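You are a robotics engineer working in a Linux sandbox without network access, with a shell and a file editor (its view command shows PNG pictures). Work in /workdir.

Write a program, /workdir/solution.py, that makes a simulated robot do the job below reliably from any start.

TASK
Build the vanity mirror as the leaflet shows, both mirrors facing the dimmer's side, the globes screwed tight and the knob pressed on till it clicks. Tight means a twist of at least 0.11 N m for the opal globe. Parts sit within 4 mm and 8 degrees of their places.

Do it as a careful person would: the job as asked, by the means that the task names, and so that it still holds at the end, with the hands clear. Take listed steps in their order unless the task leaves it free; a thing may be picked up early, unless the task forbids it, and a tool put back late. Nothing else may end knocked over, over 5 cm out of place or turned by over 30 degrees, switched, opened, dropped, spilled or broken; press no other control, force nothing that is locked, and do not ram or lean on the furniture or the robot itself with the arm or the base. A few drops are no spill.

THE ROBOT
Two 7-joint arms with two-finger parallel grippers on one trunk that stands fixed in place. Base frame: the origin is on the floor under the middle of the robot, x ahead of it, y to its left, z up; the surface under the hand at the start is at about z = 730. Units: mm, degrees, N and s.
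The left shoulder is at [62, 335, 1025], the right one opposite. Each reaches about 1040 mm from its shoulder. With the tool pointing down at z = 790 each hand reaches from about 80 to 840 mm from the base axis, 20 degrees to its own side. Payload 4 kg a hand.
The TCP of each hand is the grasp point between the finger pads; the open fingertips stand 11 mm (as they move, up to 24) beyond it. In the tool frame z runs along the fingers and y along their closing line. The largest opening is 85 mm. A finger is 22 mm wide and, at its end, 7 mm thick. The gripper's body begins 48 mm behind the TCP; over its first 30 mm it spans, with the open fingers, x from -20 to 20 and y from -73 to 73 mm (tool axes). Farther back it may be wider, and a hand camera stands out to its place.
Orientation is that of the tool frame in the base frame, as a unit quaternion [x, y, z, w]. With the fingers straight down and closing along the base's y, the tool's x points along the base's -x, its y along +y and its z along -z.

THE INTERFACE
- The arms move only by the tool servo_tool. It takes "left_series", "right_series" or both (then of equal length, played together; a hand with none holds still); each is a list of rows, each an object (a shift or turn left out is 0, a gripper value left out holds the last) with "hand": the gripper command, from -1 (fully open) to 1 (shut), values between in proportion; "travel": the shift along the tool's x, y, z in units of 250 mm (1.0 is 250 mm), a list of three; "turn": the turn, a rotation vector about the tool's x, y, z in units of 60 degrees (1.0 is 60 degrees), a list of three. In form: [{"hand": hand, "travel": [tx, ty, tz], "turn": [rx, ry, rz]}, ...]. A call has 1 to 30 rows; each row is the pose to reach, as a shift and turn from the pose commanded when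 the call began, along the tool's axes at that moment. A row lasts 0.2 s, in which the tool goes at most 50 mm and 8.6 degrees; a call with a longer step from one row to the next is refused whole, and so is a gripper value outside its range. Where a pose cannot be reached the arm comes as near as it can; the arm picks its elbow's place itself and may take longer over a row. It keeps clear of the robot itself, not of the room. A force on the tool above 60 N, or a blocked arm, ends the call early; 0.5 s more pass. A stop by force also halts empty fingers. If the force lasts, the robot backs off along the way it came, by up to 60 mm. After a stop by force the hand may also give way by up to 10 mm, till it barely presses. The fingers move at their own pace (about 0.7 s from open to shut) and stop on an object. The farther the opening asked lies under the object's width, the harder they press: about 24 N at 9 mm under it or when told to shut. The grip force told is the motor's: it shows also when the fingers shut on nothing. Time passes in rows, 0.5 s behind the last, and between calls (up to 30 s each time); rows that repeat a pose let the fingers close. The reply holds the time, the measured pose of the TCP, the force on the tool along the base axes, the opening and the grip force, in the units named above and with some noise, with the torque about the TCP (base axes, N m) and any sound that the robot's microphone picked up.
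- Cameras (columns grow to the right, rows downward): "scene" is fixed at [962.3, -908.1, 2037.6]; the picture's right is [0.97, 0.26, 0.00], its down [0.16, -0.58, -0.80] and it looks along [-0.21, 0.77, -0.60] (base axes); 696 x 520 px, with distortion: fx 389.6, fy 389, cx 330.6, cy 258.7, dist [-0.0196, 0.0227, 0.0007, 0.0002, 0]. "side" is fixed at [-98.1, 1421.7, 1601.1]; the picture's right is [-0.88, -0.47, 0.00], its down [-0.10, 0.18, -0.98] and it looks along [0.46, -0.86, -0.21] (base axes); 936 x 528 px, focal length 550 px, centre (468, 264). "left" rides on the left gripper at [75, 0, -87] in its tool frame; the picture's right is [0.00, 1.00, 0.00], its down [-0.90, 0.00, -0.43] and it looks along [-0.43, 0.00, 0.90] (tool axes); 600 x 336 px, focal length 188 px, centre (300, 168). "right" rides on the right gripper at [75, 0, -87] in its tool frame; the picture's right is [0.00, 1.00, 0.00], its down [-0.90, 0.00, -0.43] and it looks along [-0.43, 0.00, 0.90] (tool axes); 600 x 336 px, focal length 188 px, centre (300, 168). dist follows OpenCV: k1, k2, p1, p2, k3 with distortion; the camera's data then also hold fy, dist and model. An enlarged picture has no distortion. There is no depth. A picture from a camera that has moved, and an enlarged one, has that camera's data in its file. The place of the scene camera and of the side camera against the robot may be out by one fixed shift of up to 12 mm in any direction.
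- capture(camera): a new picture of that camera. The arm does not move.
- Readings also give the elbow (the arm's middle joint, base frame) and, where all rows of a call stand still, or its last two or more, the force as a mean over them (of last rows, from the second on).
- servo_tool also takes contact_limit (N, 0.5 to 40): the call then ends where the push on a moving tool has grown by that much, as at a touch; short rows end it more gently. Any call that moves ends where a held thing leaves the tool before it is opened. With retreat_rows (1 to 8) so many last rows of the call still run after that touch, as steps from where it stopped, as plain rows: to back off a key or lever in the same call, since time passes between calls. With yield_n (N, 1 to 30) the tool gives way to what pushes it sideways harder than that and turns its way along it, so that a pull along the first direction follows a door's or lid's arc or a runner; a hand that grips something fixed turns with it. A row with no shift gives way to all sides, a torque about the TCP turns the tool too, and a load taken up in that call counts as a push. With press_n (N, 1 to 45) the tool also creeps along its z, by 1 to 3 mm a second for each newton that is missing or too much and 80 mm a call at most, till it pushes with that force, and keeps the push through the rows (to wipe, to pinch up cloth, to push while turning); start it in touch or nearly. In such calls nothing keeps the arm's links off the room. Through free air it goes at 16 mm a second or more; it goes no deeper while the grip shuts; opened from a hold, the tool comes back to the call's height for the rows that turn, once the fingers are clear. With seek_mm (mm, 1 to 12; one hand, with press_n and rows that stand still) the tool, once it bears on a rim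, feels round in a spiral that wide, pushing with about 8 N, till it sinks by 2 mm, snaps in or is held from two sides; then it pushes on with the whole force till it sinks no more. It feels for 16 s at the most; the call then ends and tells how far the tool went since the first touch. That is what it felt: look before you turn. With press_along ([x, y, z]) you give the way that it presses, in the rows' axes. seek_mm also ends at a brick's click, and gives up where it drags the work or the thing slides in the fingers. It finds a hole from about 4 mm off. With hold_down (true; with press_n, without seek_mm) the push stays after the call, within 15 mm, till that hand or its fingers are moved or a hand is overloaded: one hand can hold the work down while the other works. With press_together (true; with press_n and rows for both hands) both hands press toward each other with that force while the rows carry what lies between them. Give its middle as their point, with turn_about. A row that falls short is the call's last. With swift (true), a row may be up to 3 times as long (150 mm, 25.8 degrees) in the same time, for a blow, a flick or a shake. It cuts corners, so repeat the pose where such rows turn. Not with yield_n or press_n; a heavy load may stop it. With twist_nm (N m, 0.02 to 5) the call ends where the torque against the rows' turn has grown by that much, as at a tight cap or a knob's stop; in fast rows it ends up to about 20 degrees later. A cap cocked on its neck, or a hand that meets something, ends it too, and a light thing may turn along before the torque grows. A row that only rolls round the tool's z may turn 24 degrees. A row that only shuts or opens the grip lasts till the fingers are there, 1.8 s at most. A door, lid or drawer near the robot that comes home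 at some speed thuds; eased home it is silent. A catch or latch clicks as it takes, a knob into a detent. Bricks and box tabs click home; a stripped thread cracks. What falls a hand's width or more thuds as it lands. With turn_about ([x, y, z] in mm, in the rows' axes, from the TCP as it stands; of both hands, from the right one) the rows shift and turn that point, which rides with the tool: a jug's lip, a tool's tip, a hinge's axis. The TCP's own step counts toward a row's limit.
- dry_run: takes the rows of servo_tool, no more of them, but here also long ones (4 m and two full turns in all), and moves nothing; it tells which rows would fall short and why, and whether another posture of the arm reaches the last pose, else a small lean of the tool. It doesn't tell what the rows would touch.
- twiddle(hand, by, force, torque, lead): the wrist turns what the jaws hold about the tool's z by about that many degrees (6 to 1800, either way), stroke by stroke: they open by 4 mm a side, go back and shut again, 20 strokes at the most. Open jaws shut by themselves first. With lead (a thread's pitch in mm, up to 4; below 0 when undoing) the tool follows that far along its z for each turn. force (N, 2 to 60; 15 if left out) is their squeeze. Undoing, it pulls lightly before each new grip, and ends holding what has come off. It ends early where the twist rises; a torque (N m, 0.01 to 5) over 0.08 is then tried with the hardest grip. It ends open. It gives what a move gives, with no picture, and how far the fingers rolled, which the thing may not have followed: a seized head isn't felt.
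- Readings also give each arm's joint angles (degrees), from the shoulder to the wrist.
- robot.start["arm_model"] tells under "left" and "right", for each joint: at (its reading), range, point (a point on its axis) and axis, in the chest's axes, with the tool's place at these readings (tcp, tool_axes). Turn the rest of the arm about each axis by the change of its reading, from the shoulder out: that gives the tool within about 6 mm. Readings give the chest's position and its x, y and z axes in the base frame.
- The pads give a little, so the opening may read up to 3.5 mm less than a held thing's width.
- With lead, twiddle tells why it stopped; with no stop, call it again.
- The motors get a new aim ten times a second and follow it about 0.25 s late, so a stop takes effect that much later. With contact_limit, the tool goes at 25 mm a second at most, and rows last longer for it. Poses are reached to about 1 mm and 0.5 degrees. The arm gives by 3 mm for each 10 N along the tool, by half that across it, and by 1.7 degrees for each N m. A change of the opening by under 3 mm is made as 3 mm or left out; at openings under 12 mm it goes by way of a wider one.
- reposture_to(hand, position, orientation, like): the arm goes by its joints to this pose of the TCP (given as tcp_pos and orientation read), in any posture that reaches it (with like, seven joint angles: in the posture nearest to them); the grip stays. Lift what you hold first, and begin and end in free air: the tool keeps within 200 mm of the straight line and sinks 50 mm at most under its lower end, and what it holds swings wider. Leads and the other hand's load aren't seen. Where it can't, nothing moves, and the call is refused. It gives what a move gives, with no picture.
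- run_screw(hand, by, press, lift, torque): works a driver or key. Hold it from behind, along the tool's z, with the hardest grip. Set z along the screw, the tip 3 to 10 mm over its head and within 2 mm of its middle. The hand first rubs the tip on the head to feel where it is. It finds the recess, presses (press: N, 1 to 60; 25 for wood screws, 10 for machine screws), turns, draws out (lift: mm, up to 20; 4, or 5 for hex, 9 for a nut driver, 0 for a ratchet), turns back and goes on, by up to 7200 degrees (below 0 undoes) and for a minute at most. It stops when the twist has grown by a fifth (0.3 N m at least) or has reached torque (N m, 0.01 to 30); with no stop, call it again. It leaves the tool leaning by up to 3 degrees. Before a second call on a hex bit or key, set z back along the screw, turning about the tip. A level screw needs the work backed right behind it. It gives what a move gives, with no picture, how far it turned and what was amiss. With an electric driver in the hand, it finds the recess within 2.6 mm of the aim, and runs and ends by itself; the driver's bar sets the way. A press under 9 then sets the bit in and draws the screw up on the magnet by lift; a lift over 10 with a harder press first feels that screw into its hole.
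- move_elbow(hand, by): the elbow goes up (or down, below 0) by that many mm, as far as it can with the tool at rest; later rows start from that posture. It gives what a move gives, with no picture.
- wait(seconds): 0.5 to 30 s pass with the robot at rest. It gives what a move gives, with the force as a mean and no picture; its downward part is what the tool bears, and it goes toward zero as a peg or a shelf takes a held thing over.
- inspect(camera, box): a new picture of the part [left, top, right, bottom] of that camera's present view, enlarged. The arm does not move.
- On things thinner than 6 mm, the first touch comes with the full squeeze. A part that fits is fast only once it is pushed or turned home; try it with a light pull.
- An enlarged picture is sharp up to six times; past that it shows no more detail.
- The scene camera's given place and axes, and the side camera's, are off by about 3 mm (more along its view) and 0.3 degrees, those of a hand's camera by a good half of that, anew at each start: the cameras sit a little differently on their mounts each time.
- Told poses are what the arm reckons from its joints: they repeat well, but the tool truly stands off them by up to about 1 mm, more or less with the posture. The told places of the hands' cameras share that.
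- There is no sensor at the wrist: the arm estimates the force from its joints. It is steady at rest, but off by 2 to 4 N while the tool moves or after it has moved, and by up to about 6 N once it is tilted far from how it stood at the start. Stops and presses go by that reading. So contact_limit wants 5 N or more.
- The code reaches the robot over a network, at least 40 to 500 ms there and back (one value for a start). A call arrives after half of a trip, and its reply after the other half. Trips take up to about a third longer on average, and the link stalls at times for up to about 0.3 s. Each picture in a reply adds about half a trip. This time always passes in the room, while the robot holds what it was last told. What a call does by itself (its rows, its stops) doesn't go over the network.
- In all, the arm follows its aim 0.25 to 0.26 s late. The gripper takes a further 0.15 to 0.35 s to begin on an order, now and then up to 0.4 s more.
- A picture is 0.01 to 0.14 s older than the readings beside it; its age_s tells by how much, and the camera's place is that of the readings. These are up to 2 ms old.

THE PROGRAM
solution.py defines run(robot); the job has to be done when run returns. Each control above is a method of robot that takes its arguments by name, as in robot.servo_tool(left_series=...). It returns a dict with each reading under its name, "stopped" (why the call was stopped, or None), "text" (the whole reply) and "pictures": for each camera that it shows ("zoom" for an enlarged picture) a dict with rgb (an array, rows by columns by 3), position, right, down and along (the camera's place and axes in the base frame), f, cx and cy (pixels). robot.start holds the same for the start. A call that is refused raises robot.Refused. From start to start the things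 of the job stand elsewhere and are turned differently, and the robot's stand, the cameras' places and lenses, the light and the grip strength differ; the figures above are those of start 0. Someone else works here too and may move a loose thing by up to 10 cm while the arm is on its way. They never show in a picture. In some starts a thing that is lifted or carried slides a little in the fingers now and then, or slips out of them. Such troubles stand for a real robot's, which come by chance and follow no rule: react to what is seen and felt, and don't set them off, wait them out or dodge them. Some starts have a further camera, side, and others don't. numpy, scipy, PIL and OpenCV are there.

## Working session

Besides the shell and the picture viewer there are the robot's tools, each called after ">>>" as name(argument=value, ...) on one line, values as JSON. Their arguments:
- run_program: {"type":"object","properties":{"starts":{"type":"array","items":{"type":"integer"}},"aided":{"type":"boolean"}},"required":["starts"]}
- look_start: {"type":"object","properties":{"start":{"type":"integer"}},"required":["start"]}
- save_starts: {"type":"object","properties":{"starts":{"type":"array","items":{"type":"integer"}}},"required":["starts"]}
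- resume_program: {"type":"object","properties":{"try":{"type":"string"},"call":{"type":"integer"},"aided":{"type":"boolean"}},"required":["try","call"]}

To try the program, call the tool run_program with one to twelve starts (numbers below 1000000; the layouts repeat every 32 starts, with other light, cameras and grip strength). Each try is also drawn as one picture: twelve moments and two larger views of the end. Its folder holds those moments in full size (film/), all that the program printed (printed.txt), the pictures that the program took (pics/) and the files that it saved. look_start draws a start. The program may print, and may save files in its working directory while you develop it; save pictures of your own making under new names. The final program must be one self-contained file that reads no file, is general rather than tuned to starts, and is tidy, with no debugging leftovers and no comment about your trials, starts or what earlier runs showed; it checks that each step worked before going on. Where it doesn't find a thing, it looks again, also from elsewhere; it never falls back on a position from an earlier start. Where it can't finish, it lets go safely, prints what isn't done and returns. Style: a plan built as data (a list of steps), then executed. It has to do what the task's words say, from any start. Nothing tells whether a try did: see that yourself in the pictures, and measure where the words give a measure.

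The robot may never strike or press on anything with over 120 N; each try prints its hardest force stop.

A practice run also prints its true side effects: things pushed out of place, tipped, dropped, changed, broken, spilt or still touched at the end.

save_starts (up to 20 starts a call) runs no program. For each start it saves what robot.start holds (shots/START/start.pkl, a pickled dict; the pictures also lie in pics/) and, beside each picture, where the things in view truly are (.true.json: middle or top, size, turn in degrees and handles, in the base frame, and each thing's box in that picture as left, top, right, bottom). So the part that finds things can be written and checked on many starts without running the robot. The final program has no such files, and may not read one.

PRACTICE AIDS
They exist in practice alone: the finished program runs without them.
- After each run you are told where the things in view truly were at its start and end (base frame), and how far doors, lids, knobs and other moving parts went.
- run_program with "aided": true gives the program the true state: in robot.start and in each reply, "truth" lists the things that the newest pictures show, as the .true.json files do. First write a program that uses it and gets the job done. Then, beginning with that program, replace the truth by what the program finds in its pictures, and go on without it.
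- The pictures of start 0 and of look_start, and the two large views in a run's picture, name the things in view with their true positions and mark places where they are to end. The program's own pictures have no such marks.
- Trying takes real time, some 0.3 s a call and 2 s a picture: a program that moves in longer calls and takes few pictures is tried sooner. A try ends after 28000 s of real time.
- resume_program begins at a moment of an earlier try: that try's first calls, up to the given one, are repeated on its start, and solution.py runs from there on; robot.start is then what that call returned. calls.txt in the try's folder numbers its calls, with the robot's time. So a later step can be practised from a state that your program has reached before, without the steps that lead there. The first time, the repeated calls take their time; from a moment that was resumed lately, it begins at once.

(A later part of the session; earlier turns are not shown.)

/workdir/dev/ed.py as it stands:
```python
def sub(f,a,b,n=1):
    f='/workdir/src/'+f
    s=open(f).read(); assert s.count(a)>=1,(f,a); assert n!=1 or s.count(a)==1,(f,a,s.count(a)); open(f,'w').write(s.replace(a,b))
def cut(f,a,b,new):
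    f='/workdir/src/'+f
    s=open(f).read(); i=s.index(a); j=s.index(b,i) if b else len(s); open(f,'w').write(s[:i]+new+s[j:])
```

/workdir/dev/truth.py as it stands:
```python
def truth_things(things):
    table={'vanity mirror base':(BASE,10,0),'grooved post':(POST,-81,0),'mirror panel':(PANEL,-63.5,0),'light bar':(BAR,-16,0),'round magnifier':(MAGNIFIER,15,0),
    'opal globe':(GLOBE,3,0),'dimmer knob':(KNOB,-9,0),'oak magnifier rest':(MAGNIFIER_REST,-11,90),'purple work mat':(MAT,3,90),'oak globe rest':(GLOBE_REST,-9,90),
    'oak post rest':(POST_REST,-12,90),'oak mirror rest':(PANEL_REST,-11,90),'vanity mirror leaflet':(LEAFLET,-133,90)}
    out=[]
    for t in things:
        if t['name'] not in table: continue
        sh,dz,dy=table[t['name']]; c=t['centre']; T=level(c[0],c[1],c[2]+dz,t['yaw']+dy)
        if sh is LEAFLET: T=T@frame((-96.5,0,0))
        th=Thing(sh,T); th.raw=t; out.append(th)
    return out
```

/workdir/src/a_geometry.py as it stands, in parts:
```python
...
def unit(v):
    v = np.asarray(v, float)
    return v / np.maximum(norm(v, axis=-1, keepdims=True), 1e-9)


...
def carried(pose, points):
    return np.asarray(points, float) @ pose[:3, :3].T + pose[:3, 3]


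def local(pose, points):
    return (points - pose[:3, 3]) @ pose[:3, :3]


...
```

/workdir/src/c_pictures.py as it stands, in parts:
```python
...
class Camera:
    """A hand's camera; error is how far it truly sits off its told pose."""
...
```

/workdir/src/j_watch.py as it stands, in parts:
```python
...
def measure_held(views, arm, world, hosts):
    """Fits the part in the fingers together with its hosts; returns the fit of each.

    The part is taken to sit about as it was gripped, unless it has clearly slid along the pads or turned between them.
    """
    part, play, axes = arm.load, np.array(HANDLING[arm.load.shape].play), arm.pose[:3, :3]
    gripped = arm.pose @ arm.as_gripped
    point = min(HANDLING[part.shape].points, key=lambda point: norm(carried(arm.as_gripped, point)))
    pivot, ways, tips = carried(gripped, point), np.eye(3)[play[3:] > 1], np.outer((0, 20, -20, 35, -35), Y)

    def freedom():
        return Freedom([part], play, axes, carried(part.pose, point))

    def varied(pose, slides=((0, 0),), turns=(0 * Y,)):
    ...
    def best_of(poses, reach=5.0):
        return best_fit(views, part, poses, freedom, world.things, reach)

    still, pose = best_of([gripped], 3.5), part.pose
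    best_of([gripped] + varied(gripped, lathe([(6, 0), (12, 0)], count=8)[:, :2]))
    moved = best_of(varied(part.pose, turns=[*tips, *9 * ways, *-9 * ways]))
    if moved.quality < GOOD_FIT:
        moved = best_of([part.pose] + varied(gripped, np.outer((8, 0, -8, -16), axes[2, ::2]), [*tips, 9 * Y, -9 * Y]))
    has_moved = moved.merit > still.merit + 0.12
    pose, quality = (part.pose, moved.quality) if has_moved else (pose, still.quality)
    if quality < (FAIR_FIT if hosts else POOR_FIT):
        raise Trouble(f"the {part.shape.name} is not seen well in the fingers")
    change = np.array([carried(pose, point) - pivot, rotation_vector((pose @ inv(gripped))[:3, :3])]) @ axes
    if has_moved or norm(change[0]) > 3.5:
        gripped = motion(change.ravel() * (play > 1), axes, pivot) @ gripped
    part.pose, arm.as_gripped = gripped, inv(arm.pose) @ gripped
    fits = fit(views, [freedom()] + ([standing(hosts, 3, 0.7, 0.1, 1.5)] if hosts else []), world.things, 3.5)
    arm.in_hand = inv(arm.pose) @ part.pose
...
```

```bash
cd /workdir; cat dev/replay_held.py; cat dev/build.sh; cat dev/chk.sh; sed -n 1,52p src/g_crew.py
```

```text
"""replays the sights of logged runs with the present measure_held"""
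from off import *
def sights(R):
    out=[]; 
    for i,F in enumerate(R.fits):
        if F['free'][0][0][1]==.5 and F['free'][0][0][4]==3:
            if out and out[-1][0]==F['views']: out[-1][1].append(i)
            else: out.append((F['views'],[i]))
    return out
class A: pass
NAMES={POST:'grooved post',PANEL:'mirror panel',BAR:'light bar',MAGNIFIER:'round magnifier',GLOBE:'opal globe',KNOB:'dimmer knob'}
def replay(pat,shapes):
    R=Run(pat); arm=A(); prev=None; line=[]
    for vs,idx in sights(R):
        V,Fr,O,_=R.case(idx[0],'before'); part=Fr[0].things[0]
        if part.shape not in shapes: continue
        if len(line)>LIM: break
        poses=[p for p,_ in V[0].robot]; arm.pose=min(poses,key=lambda p:norm(p[:3,3]-part.centre)); arm.load=part
        key=R.fits[idx[0]]['before'][0][0][2]; n=R.raw[vs[0]]['n']
        between=[F for F in R.fits[prev[1]:idx[0]] if len(F['views'])==1] if prev else 1
        if between: arm.as_gripped=inv(arm.pose)@part.pose; line.append('|'+part.shape.name[:4])
        prev=(key,idx[-1])
        L=R.fits[idx[-1]]; ids=[e[2] for e in L['before'][1]] if len(L['before'])>1 else []
        hosts=[o for o,e in zip(O,R.fits[idx[0]]['others']) if e[2] in ids]; hosts.sort(key=lambda h:h.shape is not BASE)
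        old=Thing(part.shape,L['after'][0][0][1])
        tr=min([t for t in V[0].truth if t['name']==NAMES[part.shape]] or [None],key=lambda t:t and norm(part.centre-t['centre']))
        try: f=measure_held(V,arm,World(O),hosts)
        except Trouble: line.append('TROUBLE'); continue
        if tr is None: continue
        hb=[t for t in V[0].truth if t['name']=='vanity mirror base']; eo=en=0
        if hosts and hosts[0].shape is BASE and hb:
            en=(hosts[0].centre-hb[0]['centre']); eo=carried(L['after'][1][0][1],BASE.centre)-hb[0]['centre']
        e=[norm((t.centre-tr['centre']-b)[:2]) for t,b in((old,eo),(part,en))]; tl=[abs(angle(t.pose[:3,2],Z)-tr['tilt']) for t in(old,part)]
        ALL.append((part.shape.name,*e,*tl)); line.append(f'{e[0]:.0f}>{e[1]:.0f}'+(f'(t{tl[0]:.0f}>{tl[1]:.0f})' if max(tl)>3.5 else ''))
    print(pat,' '.join(line),flush=True)
ALL=[]; import os; LIM=int(os.environ.get('LIM',99))
shapes=[SH[s] for s in sys.argv[1].split(',')]
for pat in sys.argv[2:]: replay(pat,shapes)
for s in shapes:
    a=np.array([e[1:] for e in ALL if e[0]==s.name]); print(s.name,len(a),'rms old,new pos / tilt',np.round(np.sqrt((a**2).mean(0)),2))
#!/bin/bash
# build.sh [final]
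cd /workdir
if [ "$1" = final ]; then cat src/*.py | grep -v '#DEV' > solution.py; else cat src/*.py dev/debug.py "$@" > solution.py; fi
python -c "import ast;ast.parse(open('solution.py').read())"; wc -l solution.py
#!/bin/bash
# chk.sh RUN : per-start summary from the debug logs
cd /workdir; for d in runs/$1_*; do echo "$(basename $d) torque $(grep -c 'twiddle.*torque asked' $d/debug.txt) strokes $(grep -c 'twist_nm' $d/debug.txt) snap $(grep -c -i 'heard: .*\(snap\|click\)' $d/debug.txt) lower $(grep -c ' lower (call' $d/debug.txt) search $(grep -c ' search (call' $d/debug.txt) SHORT $(grep -c SHORT $d/debug.txt) FLIP $(grep -c FLIP $d/debug.txt) leaf $(grep 'fit#.*leaflet' $d/debug.txt | tail -1 | grep -o ' q[0-9.]*') sounds $(grep -o 'heard: [a-z ,]*pos' $d/debug.txt | sed 's/heard: //; s/ pos//' | tr '\n' ';')"; done


# ---------------------------------------------------------------- getting about and looking

class Crew:
    """The two arms; one works while the other waits at its own side and watches."""

    def __init__(self, robot):
        self.link, self.world = Link(robot), World()
        self.arms = [Arm(self.link, side) for side in ("left", "right")]

    def other(self, arm):
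        return self.arms[arm is self.arms[0]]

    def parking_pose(self, arm):
        spot = np.array([330.0, arm.outward * 600.0, 1100.0])
        azimuth = heading((self.world.base.centre if self.world.base else WORK_AREA.mean(axis=0))[:2] - spot[:2])
        poses = [frame(spot, tool_axes(np.cross(bearing(azimuth), Z) * 20, azimuth + turn)) for turn in (80, -80)]
        return min(poses, key=lambda pose: abs(arm.posture(pose)[2] - arm.posture(arm.aim)[2]) + 1000 * (arm.comfort(pose) < 2))

    def park(self, arm):
        pose = self.parking_pose(arm)
        arm.unwind(pose)
        if np.any(np.array(apart(arm.aim, pose)) > (20, 8)):
            arm.travel(route(self.world, arm, pose))

    def go(self, arm, pose):
        self.park(self.other(arm))
        arm.unwind(self.parking_pose(arm))
        arm.travel(route(self.world, arm, pose))

    def picture(self, arm, points):
        return View(arm.camera.enlarged(arm.pose, points), arm.camera,
                    [(each.pose, each.boxes(each is arm)) for each in self.arms])

    def both_pictures(self, points):
        return [self.picture(arm, points) for arm in self.arms]

    def look(self, points, distance, elevations, azimuths=range(0, 360, 30), subject=None):
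        """Takes a free hand to a place from which its camera sees the points, and takes a picture."""
        arms = [arm for arm in self.arms if arm.load is None]
        choices = itertools.chain(viewpoints(self.world, arms, points, distance, elevations, azimuths, subject),
                                  viewpoints(self.world, arms, points, 1.3 * distance, (60, 45, 35), azimuths, subject),
                                  viewpoints(self.world, arms, points, 1.3 * distance, (60, 45, 35), subject=subject))
        for arm, pose in itertools.islice(choices, 5):
            try:
                self.go(arm, pose)
            except Trouble:
                continue
            arm.fingers(Arm.FULL_OPENING)
            return self.picture(arm, points)
        raise Trouble("no camera could be brought to the spot")
```

```bash
cd /workdir; export PYTHONPATH=$PYTHONPATH:/workdir/dev; grep -n "class Camera" -A28 src/c_pictures.py | head -60; time python dev/replay_held.py GLOBE 037_start133 2>&1 | tail -5
```

```text
43:class Camera:
44-    """A hand's camera; error is how far it truly sits off its told pose."""
45-
46-    ON_TOOL = frame((75.0, 0.0, -87.0), np.array([Y, unit((-0.9026, 0, -0.4305)), unit((-0.4305, 0, 0.9026))]).T)
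47-    PLAY = (2, 2, 3.5, 0.2, 0.2, 0.2)
48-
49-    def __init__(self, link, name):
50-        self.link, self.name, self.error = link, name, np.eye(4)
51-        self.whole = link.robot.start["pictures"][name]
52-        self.balance = white_balance(self.whole["rgb"])
53-
54-    def enlarged(self, tool, points, border=12.0):
55-        """An enlarged picture that holds the points, with the tool at that pose."""
56-        seen, f = local(tool @ self.ON_TOOL @ self.error, points), self.whole["f"]
57-        size, depth = np.array(self.whole["rgb"].shape[1::-1], float), np.maximum(seen[:, 2:], 20.0)
58-        pixels, border = (self.whole["cx"], self.whole["cy"]) + f * seen[:, :2] / depth, f * border / depth
59-        low, high = np.clip((pixels - border).min(axis=0), 0, size), np.clip((pixels + border).max(axis=0), 0, size)
60-        extent = size * max(1 / 6, *((high - low) / size))
61-        corner = np.clip((low + high - extent) / 2, 0, size - extent)
62-        box = np.round([*corner, *(corner + extent)]).astype(int).tolist()
63-        return self.link.call("inspect", camera=self.name, box=box)["pictures"]["zoom"]
64-
65-
66-class View:
67-    """A picture, and the boxes (with their poses) round the parts of the robot that may be in its way."""
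68-
69-    def __init__(self, picture, source, robot):
70-        self.source, self.robot, self.told = source, robot, camera_pose(picture)
71-        self.rgb, self.f, self.middle = picture["rgb"], picture["f"], np.array([picture["cx"], picture["cy"]]) - 0.5
Traceback (most recent call last):
  File "/workdir/dev/replay_held.py", line 37, in <module>
    shapes=[SH[s] for s in sys.argv[1].split(',')]
            ~~^^^
KeyError: 'GLOBE'
real	0m1.077s
user	0m1.230s
sys	0m0.044s
```

```bash
cd /workdir; export PYTHONPATH=$PYTHONPATH:/workdir/dev; grep -n "^SH" dev/off.py; head -12 dev/off.py; time python dev/replay_held.py globe 037_start133 2>&1 | tail -5
```

```text
45:SH={s.name:s for s in (BASE,POST,PANEL,BAR,GLOBE,MAGNIFIER,KNOB,MAT,LEAFLET,POST_REST,PANEL_REST,GLOBE_REST,MAGNIFIER_REST)}
import pickle,glob,time,sys,types,json
exec(''.join(open(f).read() for f in sorted(glob.glob('/workdir/src/*.py')))+open('/workdir/dev/truth.py').read())
from PIL import Image
class FakeArm:
    def __init__(s,side): s.name=side; s.balance=np.ones(3,"f4"); s.error=np.eye(4); s.arm=side!='scene'; s.play=(2,2,2.5,.2,.2,.2) if s.arm else (10,10,10,.35,.35,.35)
def mkview(d,arms):
    v=View.__new__(View); v.source=arms[d['side']]
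    if 'tool' in d: d=dict(d,told=d['tool']@d['on_tool'],robot=[(d['tool'],[block(*b.T)*(1,k,1) for b in hand_boxes(d['opening'])[:5] for k in(1,-1)])])
    for k in ('told','robot','rgb','f','middle'): setattr(v,k,d[k])
    if v.rgb.ndim<3: v.rgb=cv2.imdecode(v.rgb,1)
    v.tag=d.get('tag'); v.thing=d.get('thing'); return v
def load(start):
037_start133 |glob 1>1 1>1 1>1 |glob 0>0 0>0 1>1 |glob 1>1 0>0 0>0 |glob 2>2 6>6(t6>6) 8>8(t6>6) 7>7(t7>7) 6>6(t6>6) 7>7(t5>6) 7>7(t5>5) 7>7(t6>7) 7>7(t6>5) 7>7(t5>6) 6>6(t6>6) 7>7(t7>7) 7>7(t6>6) 7>7(t6>6) 7>7(t7>7) 6>6(t6>6) 7>7(t7>7) 7>7(t6>7) 7>7(t6>6) 7>7(t7>7) 7>7(t6>7) 7>7(t7>7) 7>7(t7>7) 7>7(t6>6) 7>7(t6>6) 7>7(t6>6) 7>7(t5>5) 8>8(t5>5) 7>7(t7>7) 7>7(t7>7) 7>7(t6>6) 7>7(t6>6) 7>7(t5>6) 7>7(t6>6) 8>8(t7>7) 7>7(t7>7) 8>8(t7>7) 1>1 1>1 1>1 |glob 1>1 1>1 1>1
globe 52 rms old,new pos / tilt [5.87 5.87 5.21 5.22]
real	2m4.633s
user	2m3.870s
sys	0m1.080s
```

```bash
cd /workdir; export PYTHONPATH=$PYTHONPATH:/workdir/dev; python - <<'E'
from ed import *
sub('j_watch.py','''    has_moved = moved.merit > still.merit + 0.12
''','''    slide, sight_line = carried(part.pose, point) - carried(pose, point), unit(local(arm.pose @ Camera.ON_TOOL, pivot))
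    slide = slide @ (arm.pose @ Camera.ON_TOOL)[:3, :3]
    hidden = abs(slide @ sight_line) > 1.5 * norm(np.cross(slide, sight_line)) + 1
    has_moved = moved.merit > still.merit + (0.25 if hidden else 0.12)
''')
sub('j_watch.py','''    slide, sight_line = carried(part.pose, point) - carried(pose, point), unit(local(arm.pose @ Camera.ON_TOOL, pivot))
    slide = slide @ (arm.pose @ Camera.ON_TOOL)[:3, :3]
''','''    slide, sight_line = carried(part.pose, point) - carried(pose, point), unit(pivot - (arm.pose @ Camera.ON_TOOL)[:3, 3])
''')
sub('j_watch.py','''unless it has clearly slid along the pads or turned between them.
''','''unless it has clearly slid along the pads or turned between them.
    A slide along the camera's line of sight hardly shows, so it needs stronger evidence.
''')
E
LIM=18 python dev/replay_held.py globe 037_start133 2>&1 | tail -5
```

```text
037_start133 |glob 1>1 1>1 1>1 |glob 0>0 0>0 1>1 |glob 1>1 0>0 0>0 |glob 2>2 6>1(t6>1) 8>1(t6>2) 7>2(t7>1) 6>1(t6>1) 7>0(t5>2)
globe 15 rms old,new pos / tilt [3.98 1.08 3.58 0.96]
```

```bash
cd /workdir; dev/build.sh; df -h /workdir | tail -1; du -sh runs
```

```text
2209 solution.py
/dev/vda        252G   15G   67G  19% /
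13G	runs
```

>>> run_program(starts=[136,137,138,139,140,141,142,143], aided=true)

```text
start 136: the program ran to its end; ended at 1309 s after 622 calls; force stops 0; side effects: none; picture: runs/038_start136/film.png
truly, at the start (base frame, mm): vanity mirror base middle [428.0, 103.0, 756.0], turned -174.0 degrees; grooved post middle [358.0, 355.0, 822.0], turned -89.0 degrees; grooved post middle [359.0, 285.0, 822.0], turned -179.0 degrees; mirror panel middle [513.0, 372.0, 804.0], turned -89.0 degrees; light bar middle [571.0, -197.0, 752.0], turned -89.0 degrees; round magnifier middle [676.0, -220.0, 737.0], turned -72.0 degrees; opal globe middle [360.0, -87.0, 750.0], turned -152.0 degrees; opal globe middle [354.0, -18.0, 750.0], turned 54.0 degrees; opal globe middle [587.0, -27.0, 750.0], turned 4.0 degrees; opal globe middle [432.0, -325.0, 750.0], turned 95.0 degrees; dimmer knob middle [424.0, -135.0, 745.0], turned -69.0 degrees; oak globe rest middle [476.0, -198.0, 745.0], turned -89.0 degrees; oak magnifier rest middle [367.0, -230.0, 747.0], turned -89.0 degrees; purple work mat middle [447.0, 91.0, 733.0], turned -89.0 degrees; oak post rest middle [358.0, 320.0, 748.0], turned -89.0 degrees; oak mirror rest middle [513.0, 372.0, 747.0], turned -89.0 degrees
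truly, at the end (base frame, mm): vanity mirror base middle [428.0, 103.0, 756.0], turned -174.0 degrees; grooved post middle [331.0, 71.0, 825.0], turned 6.0 degrees; grooved post middle [530.0, 92.0, 825.0], turned -174.0 degrees; mirror panel middle [431.0, 82.0, 829.0], turned -174.0 degrees; light bar middle [430.0, 82.0, 910.0], turned 7.0 degrees; round magnifier middle [480.0, 139.0, 791.0], turned -174.0 degrees; opal globe middle [535.0, 94.0, 941.0], turned -107.0 degrees; opal globe middle [465.0, 86.0, 941.0], turned -103.0 degrees; opal globe middle [396.0, 78.0, 941.0], turned -57.0 degrees; opal globe middle [326.0, 70.0, 941.0], turned -96.0 degrees; dimmer knob middle [370.0, 127.0, 775.0], turned 43.0 degrees
stand the magnifier in the base: the magnifier is no longer where it was
The vanity mirror is built.
real 909 cpu 183 views 252 rss 434

start 137: the program ran to its end; ended at 1485 s after 567 calls; force stops 0; side effects: none; picture: runs/038_start137/film.png
truly, at the start (base frame, mm): vanity mirror base middle [558.0, 56.0, 756.0], turned -91.0 degrees; grooved post middle [453.0, 324.0, 822.0], turned -91.0 degrees; grooved post middle [452.0, 254.0, 822.0], turned 179.0 degrees; mirror panel middle [609.0, 336.0, 804.0], turned -91.0 degrees; light bar middle [705.0, -270.0, 752.0], turned 41.0 degrees; round magnifier middle [366.0, -47.0, 777.0], turned -17.0 degrees; opal globe middle [649.0, -77.0, 750.0], turned -132.0 degrees; opal globe middle [518.0, -188.0, 750.0], turned -58.0 degrees; opal globe middle [467.0, -362.0, 750.0], turned 17.0 degrees; opal globe middle [646.0, -129.0, 750.0], turned 47.0 degrees; dimmer knob middle [363.0, -108.0, 745.0], turned -166.0 degrees; oak post rest middle [453.0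, 289.0, 748.0], turned -91.0 degrees; purple work mat middle [533.0, 57.0, 733.0], turned -91.0 degrees; oak mirror rest middle [609.0, 336.0, 747.0], turned -91.0 degrees; oak magnifier rest middle [442.0, -261.0, 747.0], turned -91.0 degrees; oak globe rest middle [553.0, -233.0, 745.0], turned -91.0 degrees
truly, at the end (base frame, mm): vanity mirror base middle [558.0, 57.0, 756.0], turned -91.0 degrees; grooved post middle [582.0, 157.0, 825.0], turned -91.0 degrees; grooved post middle [578.0, -43.0, 825.0], turned 89.0 degrees; mirror panel middle [580.0, 57.0, 829.0], turned -91.0 degrees; light bar middle [580.0, 57.0, 910.0], turned -92.0 degrees; round magnifier middle [530.0, 113.0, 791.0], turned -91.0 degrees; opal globe middle [579.0, 22.0, 941.0], turned -72.0 degrees; opal globe middle [577.0, -48.0, 941.0], turned -144.0 degrees; opal globe middle [581.0, 92.0, 941.0], turned -107.0 degrees; opal globe middle [583.0, 162.0, 941.0], turned -122.0 degrees; dimmer knob middle [527.0, 2.0, 775.0], turned -93.0 degrees
The vanity mirror is built.
real 948 cpu 191 views 232 rss 435

start 138: the program ran to its end; ended at 1272 s after 591 calls; force stops 0; side effects: none; picture: runs/038_start138/film.png
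truly, at the start (base frame, mm): vanity mirror base middle [466.0, 36.0, 756.0], turned 95.0 degrees; grooved post middle [349.0, 293.0, 822.0], turned -91.0 degrees; grooved post middle [348.0, 223.0, 822.0], turned 179.0 degrees; mirror panel middle [505.0, 306.0, 804.0], turned -91.0 degrees; light bar middle [543.0, -309.0, 752.0], turned -93.0 degrees; round magnifier middle [626.0, -325.0, 771.0], turned 122.0 degrees; opal globe middle [406.0, -163.0, 750.0], turned -75.0 degrees; opal globe middle [286.0, -217.0, 750.0], turned 44.0 degrees; opal globe middle [619.0, -254.0, 746.0], turned -125.0 degrees; opal globe middle [348.0, -402.0, 750.0], turned 74.0 degrees; dimmer knob middle [301.0, -77.0, 745.0], turned 96.0 degrees; vanity mirror leaflet middle [732.0, 48.0, 863.0], turned -93.0 degrees; oak globe rest middle [451.0, -263.0, 745.0], turned -91.0 degrees; purple work mat middle [431.0, 27.0, 733.0], turned -91.0 degrees; oak magnifier rest middle [341.0, -292.0, 747.0], turned -91.0 degrees; oak mirror rest middle [505.0, 306.0, 747.0], turned -91.0 degrees
truly, at the end (base frame, mm): vanity mirror base middle [466.0, 36.0, 756.0], turned 95.0 degrees; grooved post middle [436.0, 134.0, 825.0], turned -85.0 degrees; grooved post middle [452.0, -66.0, 825.0], turned 95.0 degrees; mirror panel middle [444.0, 35.0, 829.0], turned 95.0 degrees; light bar middle [444.0, 35.0, 910.0], turned -85.0 degrees; round magnifier middle [501.0, -17.0, 791.0], turned 95.0 degrees; opal globe middle [435.0, 139.0, 941.0], turned 121.0 degrees; opal globe middle [447.0, 0.0, 941.0], turned 75.0 degrees; opal globe middle [441.0, 69.0, 941.0], turned 129.0 degrees; opal globe middle [453.0, -70.0, 941.0], turned -77.0 degrees; dimmer knob middle [491.0, 93.0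, 775.0], turned -5.0 degrees
The vanity mirror is built.
real 882 cpu 180 views 242 rss 435

start 139: the program ran to its end; ended at 1346 s after 580 calls; force stops 0; side effects: none; picture: runs/038_start139/film.png
truly, at the start (base frame, mm): vanity mirror base middle [471.0, 85.0, 756.0], turned 82.0 degrees; grooved post middle [463.0, 334.0, 822.0], turned -91.0 degrees; grooved post middle [462.0, 264.0, 822.0], turned 179.0 degrees; mirror panel middle [619.0, 346.0, 804.0], turned -91.0 degrees; light bar middle [655.0, -225.0, 752.0], turned -91.0 degrees; round magnifier middle [371.0, -217.0, 777.0], turned -116.0 degrees; opal globe middle [725.0, -255.0, 744.0], turned -164.0 degrees; opal globe middle [385.0, -301.0, 750.0], turned 48.0 degrees; opal globe middle [689.0, -46.0, 750.0], turned 6.0 degrees; opal globe middle [512.0, -246.0, 750.0], turned 98.0 degrees; dimmer knob middle [369.0, -133.0, 745.0], turned 31.0 degrees; purple work mat middle [542.0, 67.0, 733.0], turned -91.0 degrees; oak post rest middle [462.0, 299.0, 748.0], turned -91.0 degrees; oak magnifier rest middle [449.0, -250.0, 747.0], turned -91.0 degrees; oak mirror rest middle [619.0, 346.0, 747.0], turned -91.0 degrees; oak globe rest middle [560.0, -223.0, 745.0], turned -91.0 degrees
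truly, at the end (base frame, mm): vanity mirror base middle [471.0, 85.0, 756.0], turned 82.0 degrees; grooved post middle [463.0, 187.0, 825.0], turned -98.0 degrees; grooved post middle [436.0, -11.0, 825.0], turned 82.0 degrees; mirror panel middle [450.0, 89.0, 829.0], turned 83.0 degrees; light bar middle [449.0, 88.0, 910.0], turned -97.0 degrees; round magnifier middle [494.0, 27.0, 791.0], turned 83.0 degrees; opal globe middle [445.0, 53.0, 941.0], turned 132.0 degrees; opal globe middle [454.0, 123.0, 941.0], turned 75.0 degrees; opal globe middle [436.0, -16.0, 941.0], turned 164.0 degrees; opal globe middle [462.0, 192.0, 941.0], turned -163.0 degrees; dimmer knob middle [508.0, 136.0, 775.0], turned -172.0 degrees
The vanity mirror is built.
real 897 cpu 172 views 234 rss 435

start 140: the program ran to its end; ended at 1441 s after 564 calls; force stops 0; side effects: none; picture: runs/038_start140/film.png
truly, at the start (base frame, mm): vanity mirror base middle [296.0, 47.0, 756.0], turned -92.0 degrees; grooved post middle [352.0, 355.0, 822.0], turned -90.0 degrees; grooved post middle [351.0, 285.0, 822.0], turned 180.0 degrees; mirror panel middle [507.0, 369.0, 804.0], turned -90.0 degrees; light bar middle [562.0, -282.0, 752.0], turned 94.0 degrees; round magnifier middle [529.0, -46.0, 777.0], turned 7.0 degrees; opal globe middle [336.0, -139.0, 750.0], turned 167.0 degrees; opal globe middle [541.0, -427.0, 744.0], turned 98.0 degrees; opal globe middle [466.0, -26.0, 750.0], turned 64.0 degrees; opal globe middle [670.0, -204.0, 744.0], turned 4.0 degrees; dimmer knob middle [303.0, -319.0, 745.0], turned -153.0 degrees; purple work mat middle [435.0, 89.0, 733.0], turned -90.0 degrees; oak magnifier rest middle [349.0, -230.0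, 747.0], turned -90.0 degrees; oak globe rest middle [459.0, -201.0, 745.0], turned -90.0 degrees; vanity mirror leaflet middle [733.0, 99.0, 863.0], turned -91.0 degrees; oak post rest middle [351.0, 320.0, 748.0], turned -90.0 degrees
truly, at the end (base frame, mm): vanity mirror base middle [296.0, 48.0, 756.0], turned -92.0 degrees; grooved post middle [315.0, -53.0, 825.0], turned 88.0 degrees; grooved post middle [321.0, 147.0, 825.0], turned -92.0 degrees; mirror panel middle [318.0, 47.0, 829.0], turned -92.0 degrees; light bar middle [317.0, 47.0, 910.0], turned -92.0 degrees; round magnifier middle [268.0, 104.0, 791.0], turned -92.0 degrees; opal globe middle [314.0, -58.0, 941.0], turned 46.0 degrees; opal globe middle [321.0, 152.0, 941.0], turned -66.0 degrees; opal globe middle [316.0, 12.0, 941.0], turned 69.0 degrees; opal globe middle [318.0, 82.0, 941.0], turned 89.0 degrees; dimmer knob middle [264.0, -7.0, 775.0], turned 41.0 degrees; oak post rest middle [351.0, 320.0, 748.0], turned -90.0 degrees
The vanity mirror is built.
real 922 cpu 169 views 241 rss 435

start 141: the program ran to its end; ended at 1406 s after 617 calls; force stops 0; side effects: none; picture: runs/038_start141/film.png
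truly, at the start (base frame, mm): vanity mirror base middle [474.0, 151.0, 756.0], turned 15.0 degrees; grooved post middle [366.0, 448.0, 822.0], turned -91.0 degrees; grooved post middle [365.0, 378.0, 822.0], turned 179.0 degrees; mirror panel middle [521.0, 461.0, 804.0], turned -91.0 degrees; light bar middle [621.0, -201.0, 752.0], turned 30.0 degrees; round magnifier middle [312.0, -82.0, 777.0], turned -121.0 degrees; opal globe middle [412.0, -233.0, 750.0], turned -16.0 degrees; opal globe middle [287.0, 95.0, 750.0], turned 145.0 degrees; opal globe middle [372.0, -86.0, 750.0], turned 27.0 degrees; opal globe middle [300.0, -172.0, 750.0], turned 51.0 degrees; dimmer knob middle [325.0, 28.0, 745.0], turned -18.0 degrees; oak globe rest middle [469.0, -108.0, 745.0], turned -91.0 degrees; vanity mirror leaflet middle [736.0, 181.0, 863.0], turned -90.0 degrees; oak magnifier rest middle [358.0, -137.0, 747.0], turned -91.0 degrees; oak mirror rest middle [521.0, 461.0, 747.0], turned -91.0 degrees; purple work mat middle [447.0, 182.0, 733.0], turned -91.0 degrees
truly, at the end (base frame, mm): vanity mirror base middle [474.0, 151.0, 756.0], turned 15.0 degrees; grooved post middle [565.0, 198.0, 825.0], turned -166.0 degrees; grooved post middle [371.0, 146.0, 825.0], turned 15.0 degrees; mirror panel middle [468.0, 172.0, 829.0], turned 15.0 degrees; light bar middle [468.0, 172.0, 910.0], turned -165.0 degrees; round magnifier middle [428.0, 108.0, 791.0], turned 15.0 degrees; opal globe middle [366.0, 145.0, 941.0], turned 51.0 degrees; opal globe middle [434.0, 163.0, 941.0], turned -118.0 degrees; opal globe middle [569.0, 198.0, 941.0], turned -82.0 degrees; opal globe middle [502.0, 181.0, 941.0], turned 78.0 degrees; dimmer knob middle [535.0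, 136.0, 775.0], turned 120.0 degrees; oak post rest middle [365.0, 413.0, 748.0], turned -91.0 degrees; oak mirror rest middle [521.0, 461.0, 747.0], turned -91.0 degrees
The vanity mirror is built.
real 958 cpu 204 views 253 rss 435

start 142: the program ran to its end; ended at 1272 s after 572 calls; force stops 0; side effects: none; picture: runs/038_start142/film.png
truly, at the start (base frame, mm): vanity mirror base middle [472.0, 120.0, 756.0], turned 173.0 degrees; grooved post middle [405.0, 332.0, 822.0], turned -90.0 degrees; grooved post middle [405.0, 262.0, 822.0], turned 180.0 degrees; mirror panel middle [561.0, 346.0, 804.0], turned -90.0 degrees; light bar middle [608.0, -332.0, 752.0], turned 98.0 degrees; round magnifier middle [450.0, -228.0, 777.0], turned 143.0 degrees; opal globe middle [394.0, -333.0, 750.0], turned -118.0 degrees; opal globe middle [497.0, -45.0, 750.0], turned -63.0 degrees; opal globe middle [375.0, -89.0, 750.0], turned -171.0 degrees; opal globe middle [419.0, -427.0, 744.0], turned -146.0 degrees; dimmer knob middle [359.0, -160.0, 745.0], turned -148.0 degrees; oak magnifier rest middle [401.0, -253.0, 747.0], turned -90.0 degrees; oak globe rest middle [511.0, -224.0, 745.0], turned -90.0 degrees; purple work mat middle [489.0, 66.0, 733.0], turned -90.0 degrees; oak post rest middle [405.0, 297.0, 748.0], turned -90.0 degrees; vanity mirror leaflet middle [792.0, 53.0, 863.0], turned -92.0 degrees
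truly, at the end (base frame, mm): vanity mirror base middle [472.0, 121.0, 756.0], turned 173.0 degrees; grooved post middle [568.0, 87.0, 825.0], turned 173.0 degrees; grooved post middle [370.0, 111.0, 825.0], turned -7.0 degrees; mirror panel middle [469.0, 99.0, 829.0], turned 173.0 degrees; light bar middle [469.0, 99.0, 910.0], turned 173.0 degrees; round magnifier middle [530.0, 144.0, 791.0], turned 173.0 degrees; opal globe middle [434.0, 103.0, 941.0], turned 165.0 degrees; opal globe middle [573.0, 87.0, 941.0], turned -134.0 degrees; opal globe middle [504.0, 95.0, 941.0], turned 161.0 degrees; opal globe middle [364.0, 111.0, 941.0], turned 99.0 degrees; dimmer knob middle [421.0, 157.0, 775.0], turned -140.0 degrees
set the knob on its shaft: the left hand did not get through: stopped in row 5 (left hand): the held thing left the tool; the commanded pose is now the measured one
The vanity mirror is built.
real 881 cpu 185 views 240 rss 435

start 143: the program ran to its end; ended at 1606 s after 643 calls; force stops 0; side effects: none; picture: runs/038_start143/film.png
truly, at the start (base frame, mm): vanity mirror base middle [501.0, 48.0, 756.0], turned -16.0 degrees; grooved post middle [445.0, 367.0, 822.0], turned -89.0 degrees; grooved post middle [447.0, 297.0, 822.0], turned -179.0 degrees; mirror panel middle [600.0, 386.0, 804.0], turned -89.0 degrees; light bar middle [663.0, -183.0, 752.0], turned -89.0 degrees; round magnifier middle [404.0, -73.0, 777.0], turned 14.0 degrees; opal globe middle [769.0, -143.0, 744.0], turned -95.0 degrees; opal globe middle [609.0, -264.0, 756.0], turned 41.0 degrees; opal globe middle [516.0, -338.0, 750.0], turned -122.0 degrees; opal globe middle [346.0, -141.0, 744.0], turned -76.0 degrees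; dimmer knob middle [452.0, -138.0, 745.0], turned 151.0 degrees; oak magnifier rest middle [459.0, -218.0, 747.0], turned -89.0 degrees; purple work mat middle [536.0, 104.0, 733.0], turned -89.0 degrees; oak globe rest middle [568.0, -185.0, 745.0], turned -89.0 degrees; oak post rest middle [446.0, 332.0, 748.0], turned -89.0 degrees; vanity mirror leaflet middle [842.0, 144.0, 863.0], turned -88.0 degrees
truly, at the end (base frame, mm): vanity mirror base middle [502.0, 48.0, 756.0], turned -16.0 degrees; grooved post middle [412.0, 98.0, 825.0], turned -16.0 degrees; grooved post middle [604.0, 42.0, 825.0], turned 164.0 degrees; mirror panel middle [508.0, 70.0, 829.0], turned -16.0 degrees; light bar middle [508.0, 70.0, 910.0], turned 164.0 degrees; round magnifier middle [441.0, 35.0, 791.0], turned -16.0 degrees; opal globe middle [542.0, 60.0, 941.0], turned -84.0 degrees; opal globe middle [609.0, 41.0, 941.0], turned 50.0 degrees; opal globe middle [407.0, 98.0, 941.0], turned -99.0 degrees; opal globe middle [475.0, 79.0, 941.0], turned 168.0 degrees; dimmer knob middle [546.0, 4.0, 775.0], turned -30.0 degrees
stand the first post in the base: the left hand did not get through: stopped in row 4 (left hand): the held thing left the tool; the commanded pose is now the measured one
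lay the light bar on the posts: the right hand did not get through: stopped in row 6 (right hand): the held thing left the tool; the commanded pose is now the measured one
The vanity mirror is built.
real 992 cpu 193 views 262 rss 599
```

```bash
cd /workdir; dev/chk.sh 038
```

```text
038_start136 torque 4 strokes 0 snap 1 lower 11 search 1 SHORT 1 FLIP 0 leaf  q0.94 sounds snap;
038_start137 torque 4 strokes 0 snap 1 lower 10 search 0 SHORT 1 FLIP 0 leaf  q0.94 sounds snap;
038_start138 torque 4 strokes 0 snap 1 lower 11 search 0 SHORT 1 FLIP 0 leaf  q0.93 sounds snap;
038_start139 torque 4 strokes 0 snap 1 lower 10 search 0 SHORT 1 FLIP 0 leaf  q0.84 sounds snap;
038_start140 torque 4 strokes 0 snap 1 lower 11 search 0 SHORT 1 FLIP 0 leaf  q0.91 sounds snap;
038_start141 torque 4 strokes 0 snap 1 lower 12 search 0 SHORT 1 FLIP 0 leaf  q0.88 sounds snap;
038_start142 torque 4 strokes 0 snap 1 lower 10 search 0 SHORT 1 FLIP 0 leaf  q0.89 sounds snap;
038_start143 torque 4 strokes 0 snap 1 lower 11 search 1 SHORT 1 FLIP 0 leaf  q0.83 sounds snap;
```

View /workdir/runs/038_start143/film.png

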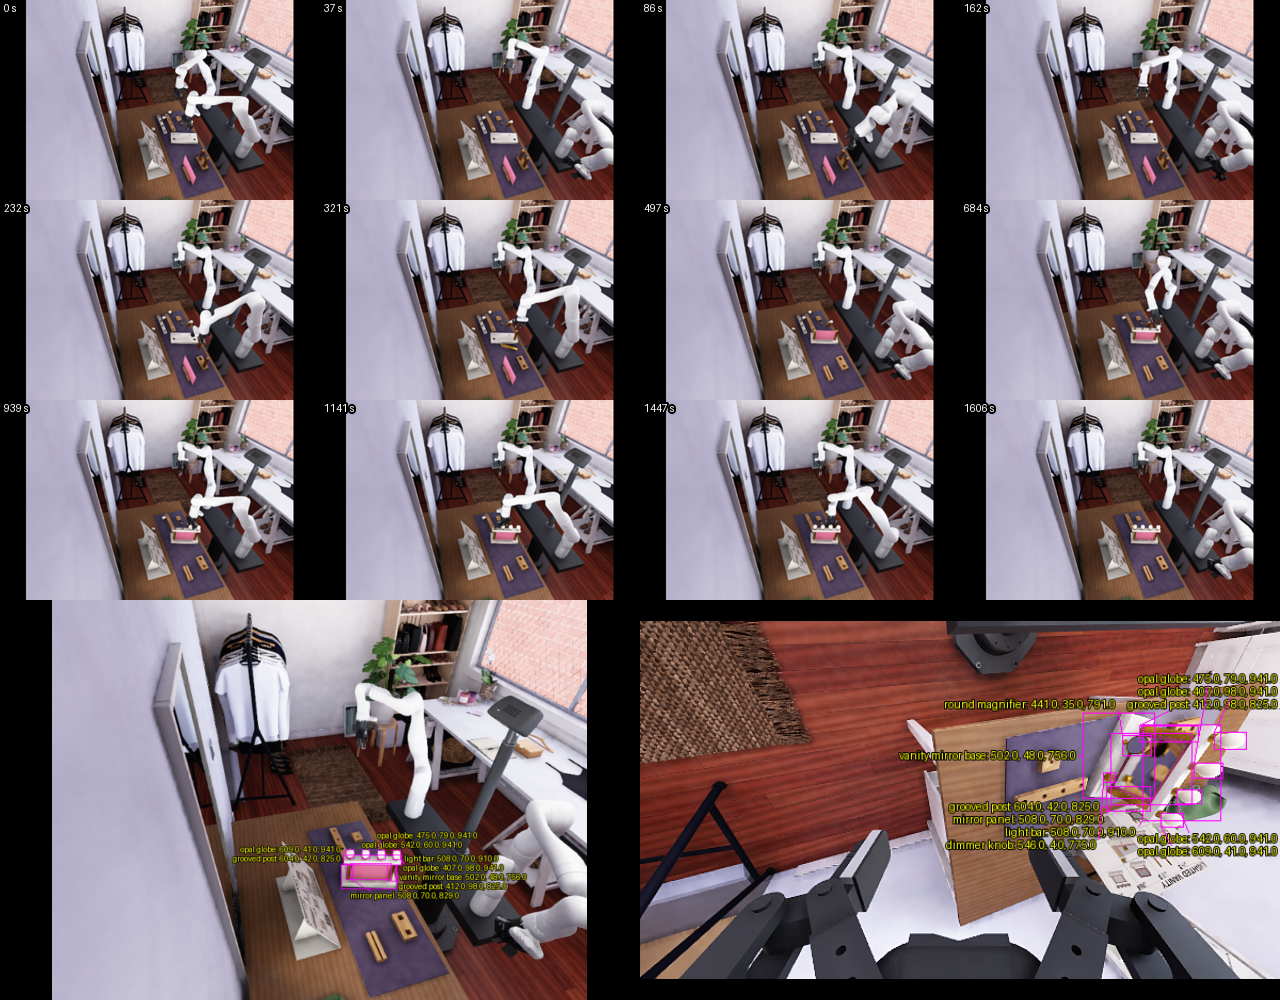

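```bash
cd /workdir; grep -h SHORT runs/038_start13[67]/debug.txt | cut -c1-250; dev/build.sh final; python -m pyflakes solution.py 2>&1 | head; grep -n -i "truth\|debug\|#DEV\|open(\|pickle\|start [0-9]\|trial\|earlier run" solution.py | head; grep -n "^\s*#\|  # " solution.py | cut -c1-170; head -30 solution.py; awk 'length>140' solution.py | wc -l
```

```text
1286   SHORT right call 612 14/0 goal 367.2,139.5,833.3 y111.0 t154.7 j0 [62.7, 59.9, -6.8, 58.3, 23.3, 81.9, 36.4] j [63.5, 59.8, -7.0, 56.6, 23.2, 83.5, 36.7] model [np.float64(654.0), np.float64(85.0), np.float64(-40.0), array([ 205.,    0., 1242.
1460   SHORT right call 555 15/0 goal 515.7,9.3,832.9 y148.6 t154.9 j0 [39.6, 48.8, -15.6, 86.3, 48.1, 52.9, 66.6] j [40.2, 47.9, -16.2, 86.4, 47.2, 54.1, 66.7] model [np.float64(541.0), np.float64(50.0), np.float64(-76.0), array([ 252., -102., 1322.
2106 solution.py
python3.13: No module named pyflakes
19:# ---------------------------------------------------------------- geometry
120:# ---------------------------------------------------------------- shapes of the things
211:# The base's origin is the middle of its top; the dimmer's side is -y, and so are the mirrors' faces.
216:# The post's groove faces +x.
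270:# ---------------------------------------------------------------- pictures
398:# ---------------------------------------------------------------- fitting a shape's edges to pictures
624:# ---------------------------------------------------------------- arms
847:# ---------------------------------------------------------------- what stands where, and the room between
1035:# ---------------------------------------------------------------- getting about and looking
1086:# ---------------------------------------------------------------- finding things
1253:# ---------------------------------------------------------------- grasps and places
1477:# ---------------------------------------------------------------- keeping track of the things
1716:# ---------------------------------------------------------------- the work
2056:# ---------------------------------------------------------------- the plan
"""Builds the vanity mirror: posts, mirror panel, light bar, globes, magnifier and dimmer knob.

Parts are found by their colours in the hand cameras and measured by fitting the edges of a model.
For each part a grasp is chosen that is free and within reach both where it lies and where it goes;
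the part is measured again in the fingers, set in by touch and checked by eye.
Lengths are in mm, angles in degrees and poses are 4 x 4 matrices in the base frame.
"""
import itertools
from contextlib import suppress
from dataclasses import dataclass, field, replace
from functools import cached_property

import cv2
import numpy as np
from numpy.linalg import inv, norm
from scipy.spatial import ConvexHull
from scipy.spatial.transform import Rotation

# ---------------------------------------------------------------- geometry

X, Y, Z = np.eye(3)
HAND_DOWN = np.diag([-1.0, 1.0, -1.0])


class Trouble(Exception):
    """A step did not go as expected; it may be tried anew."""


class Fatal(Exception):
    """The job cannot be finished."""
0
```

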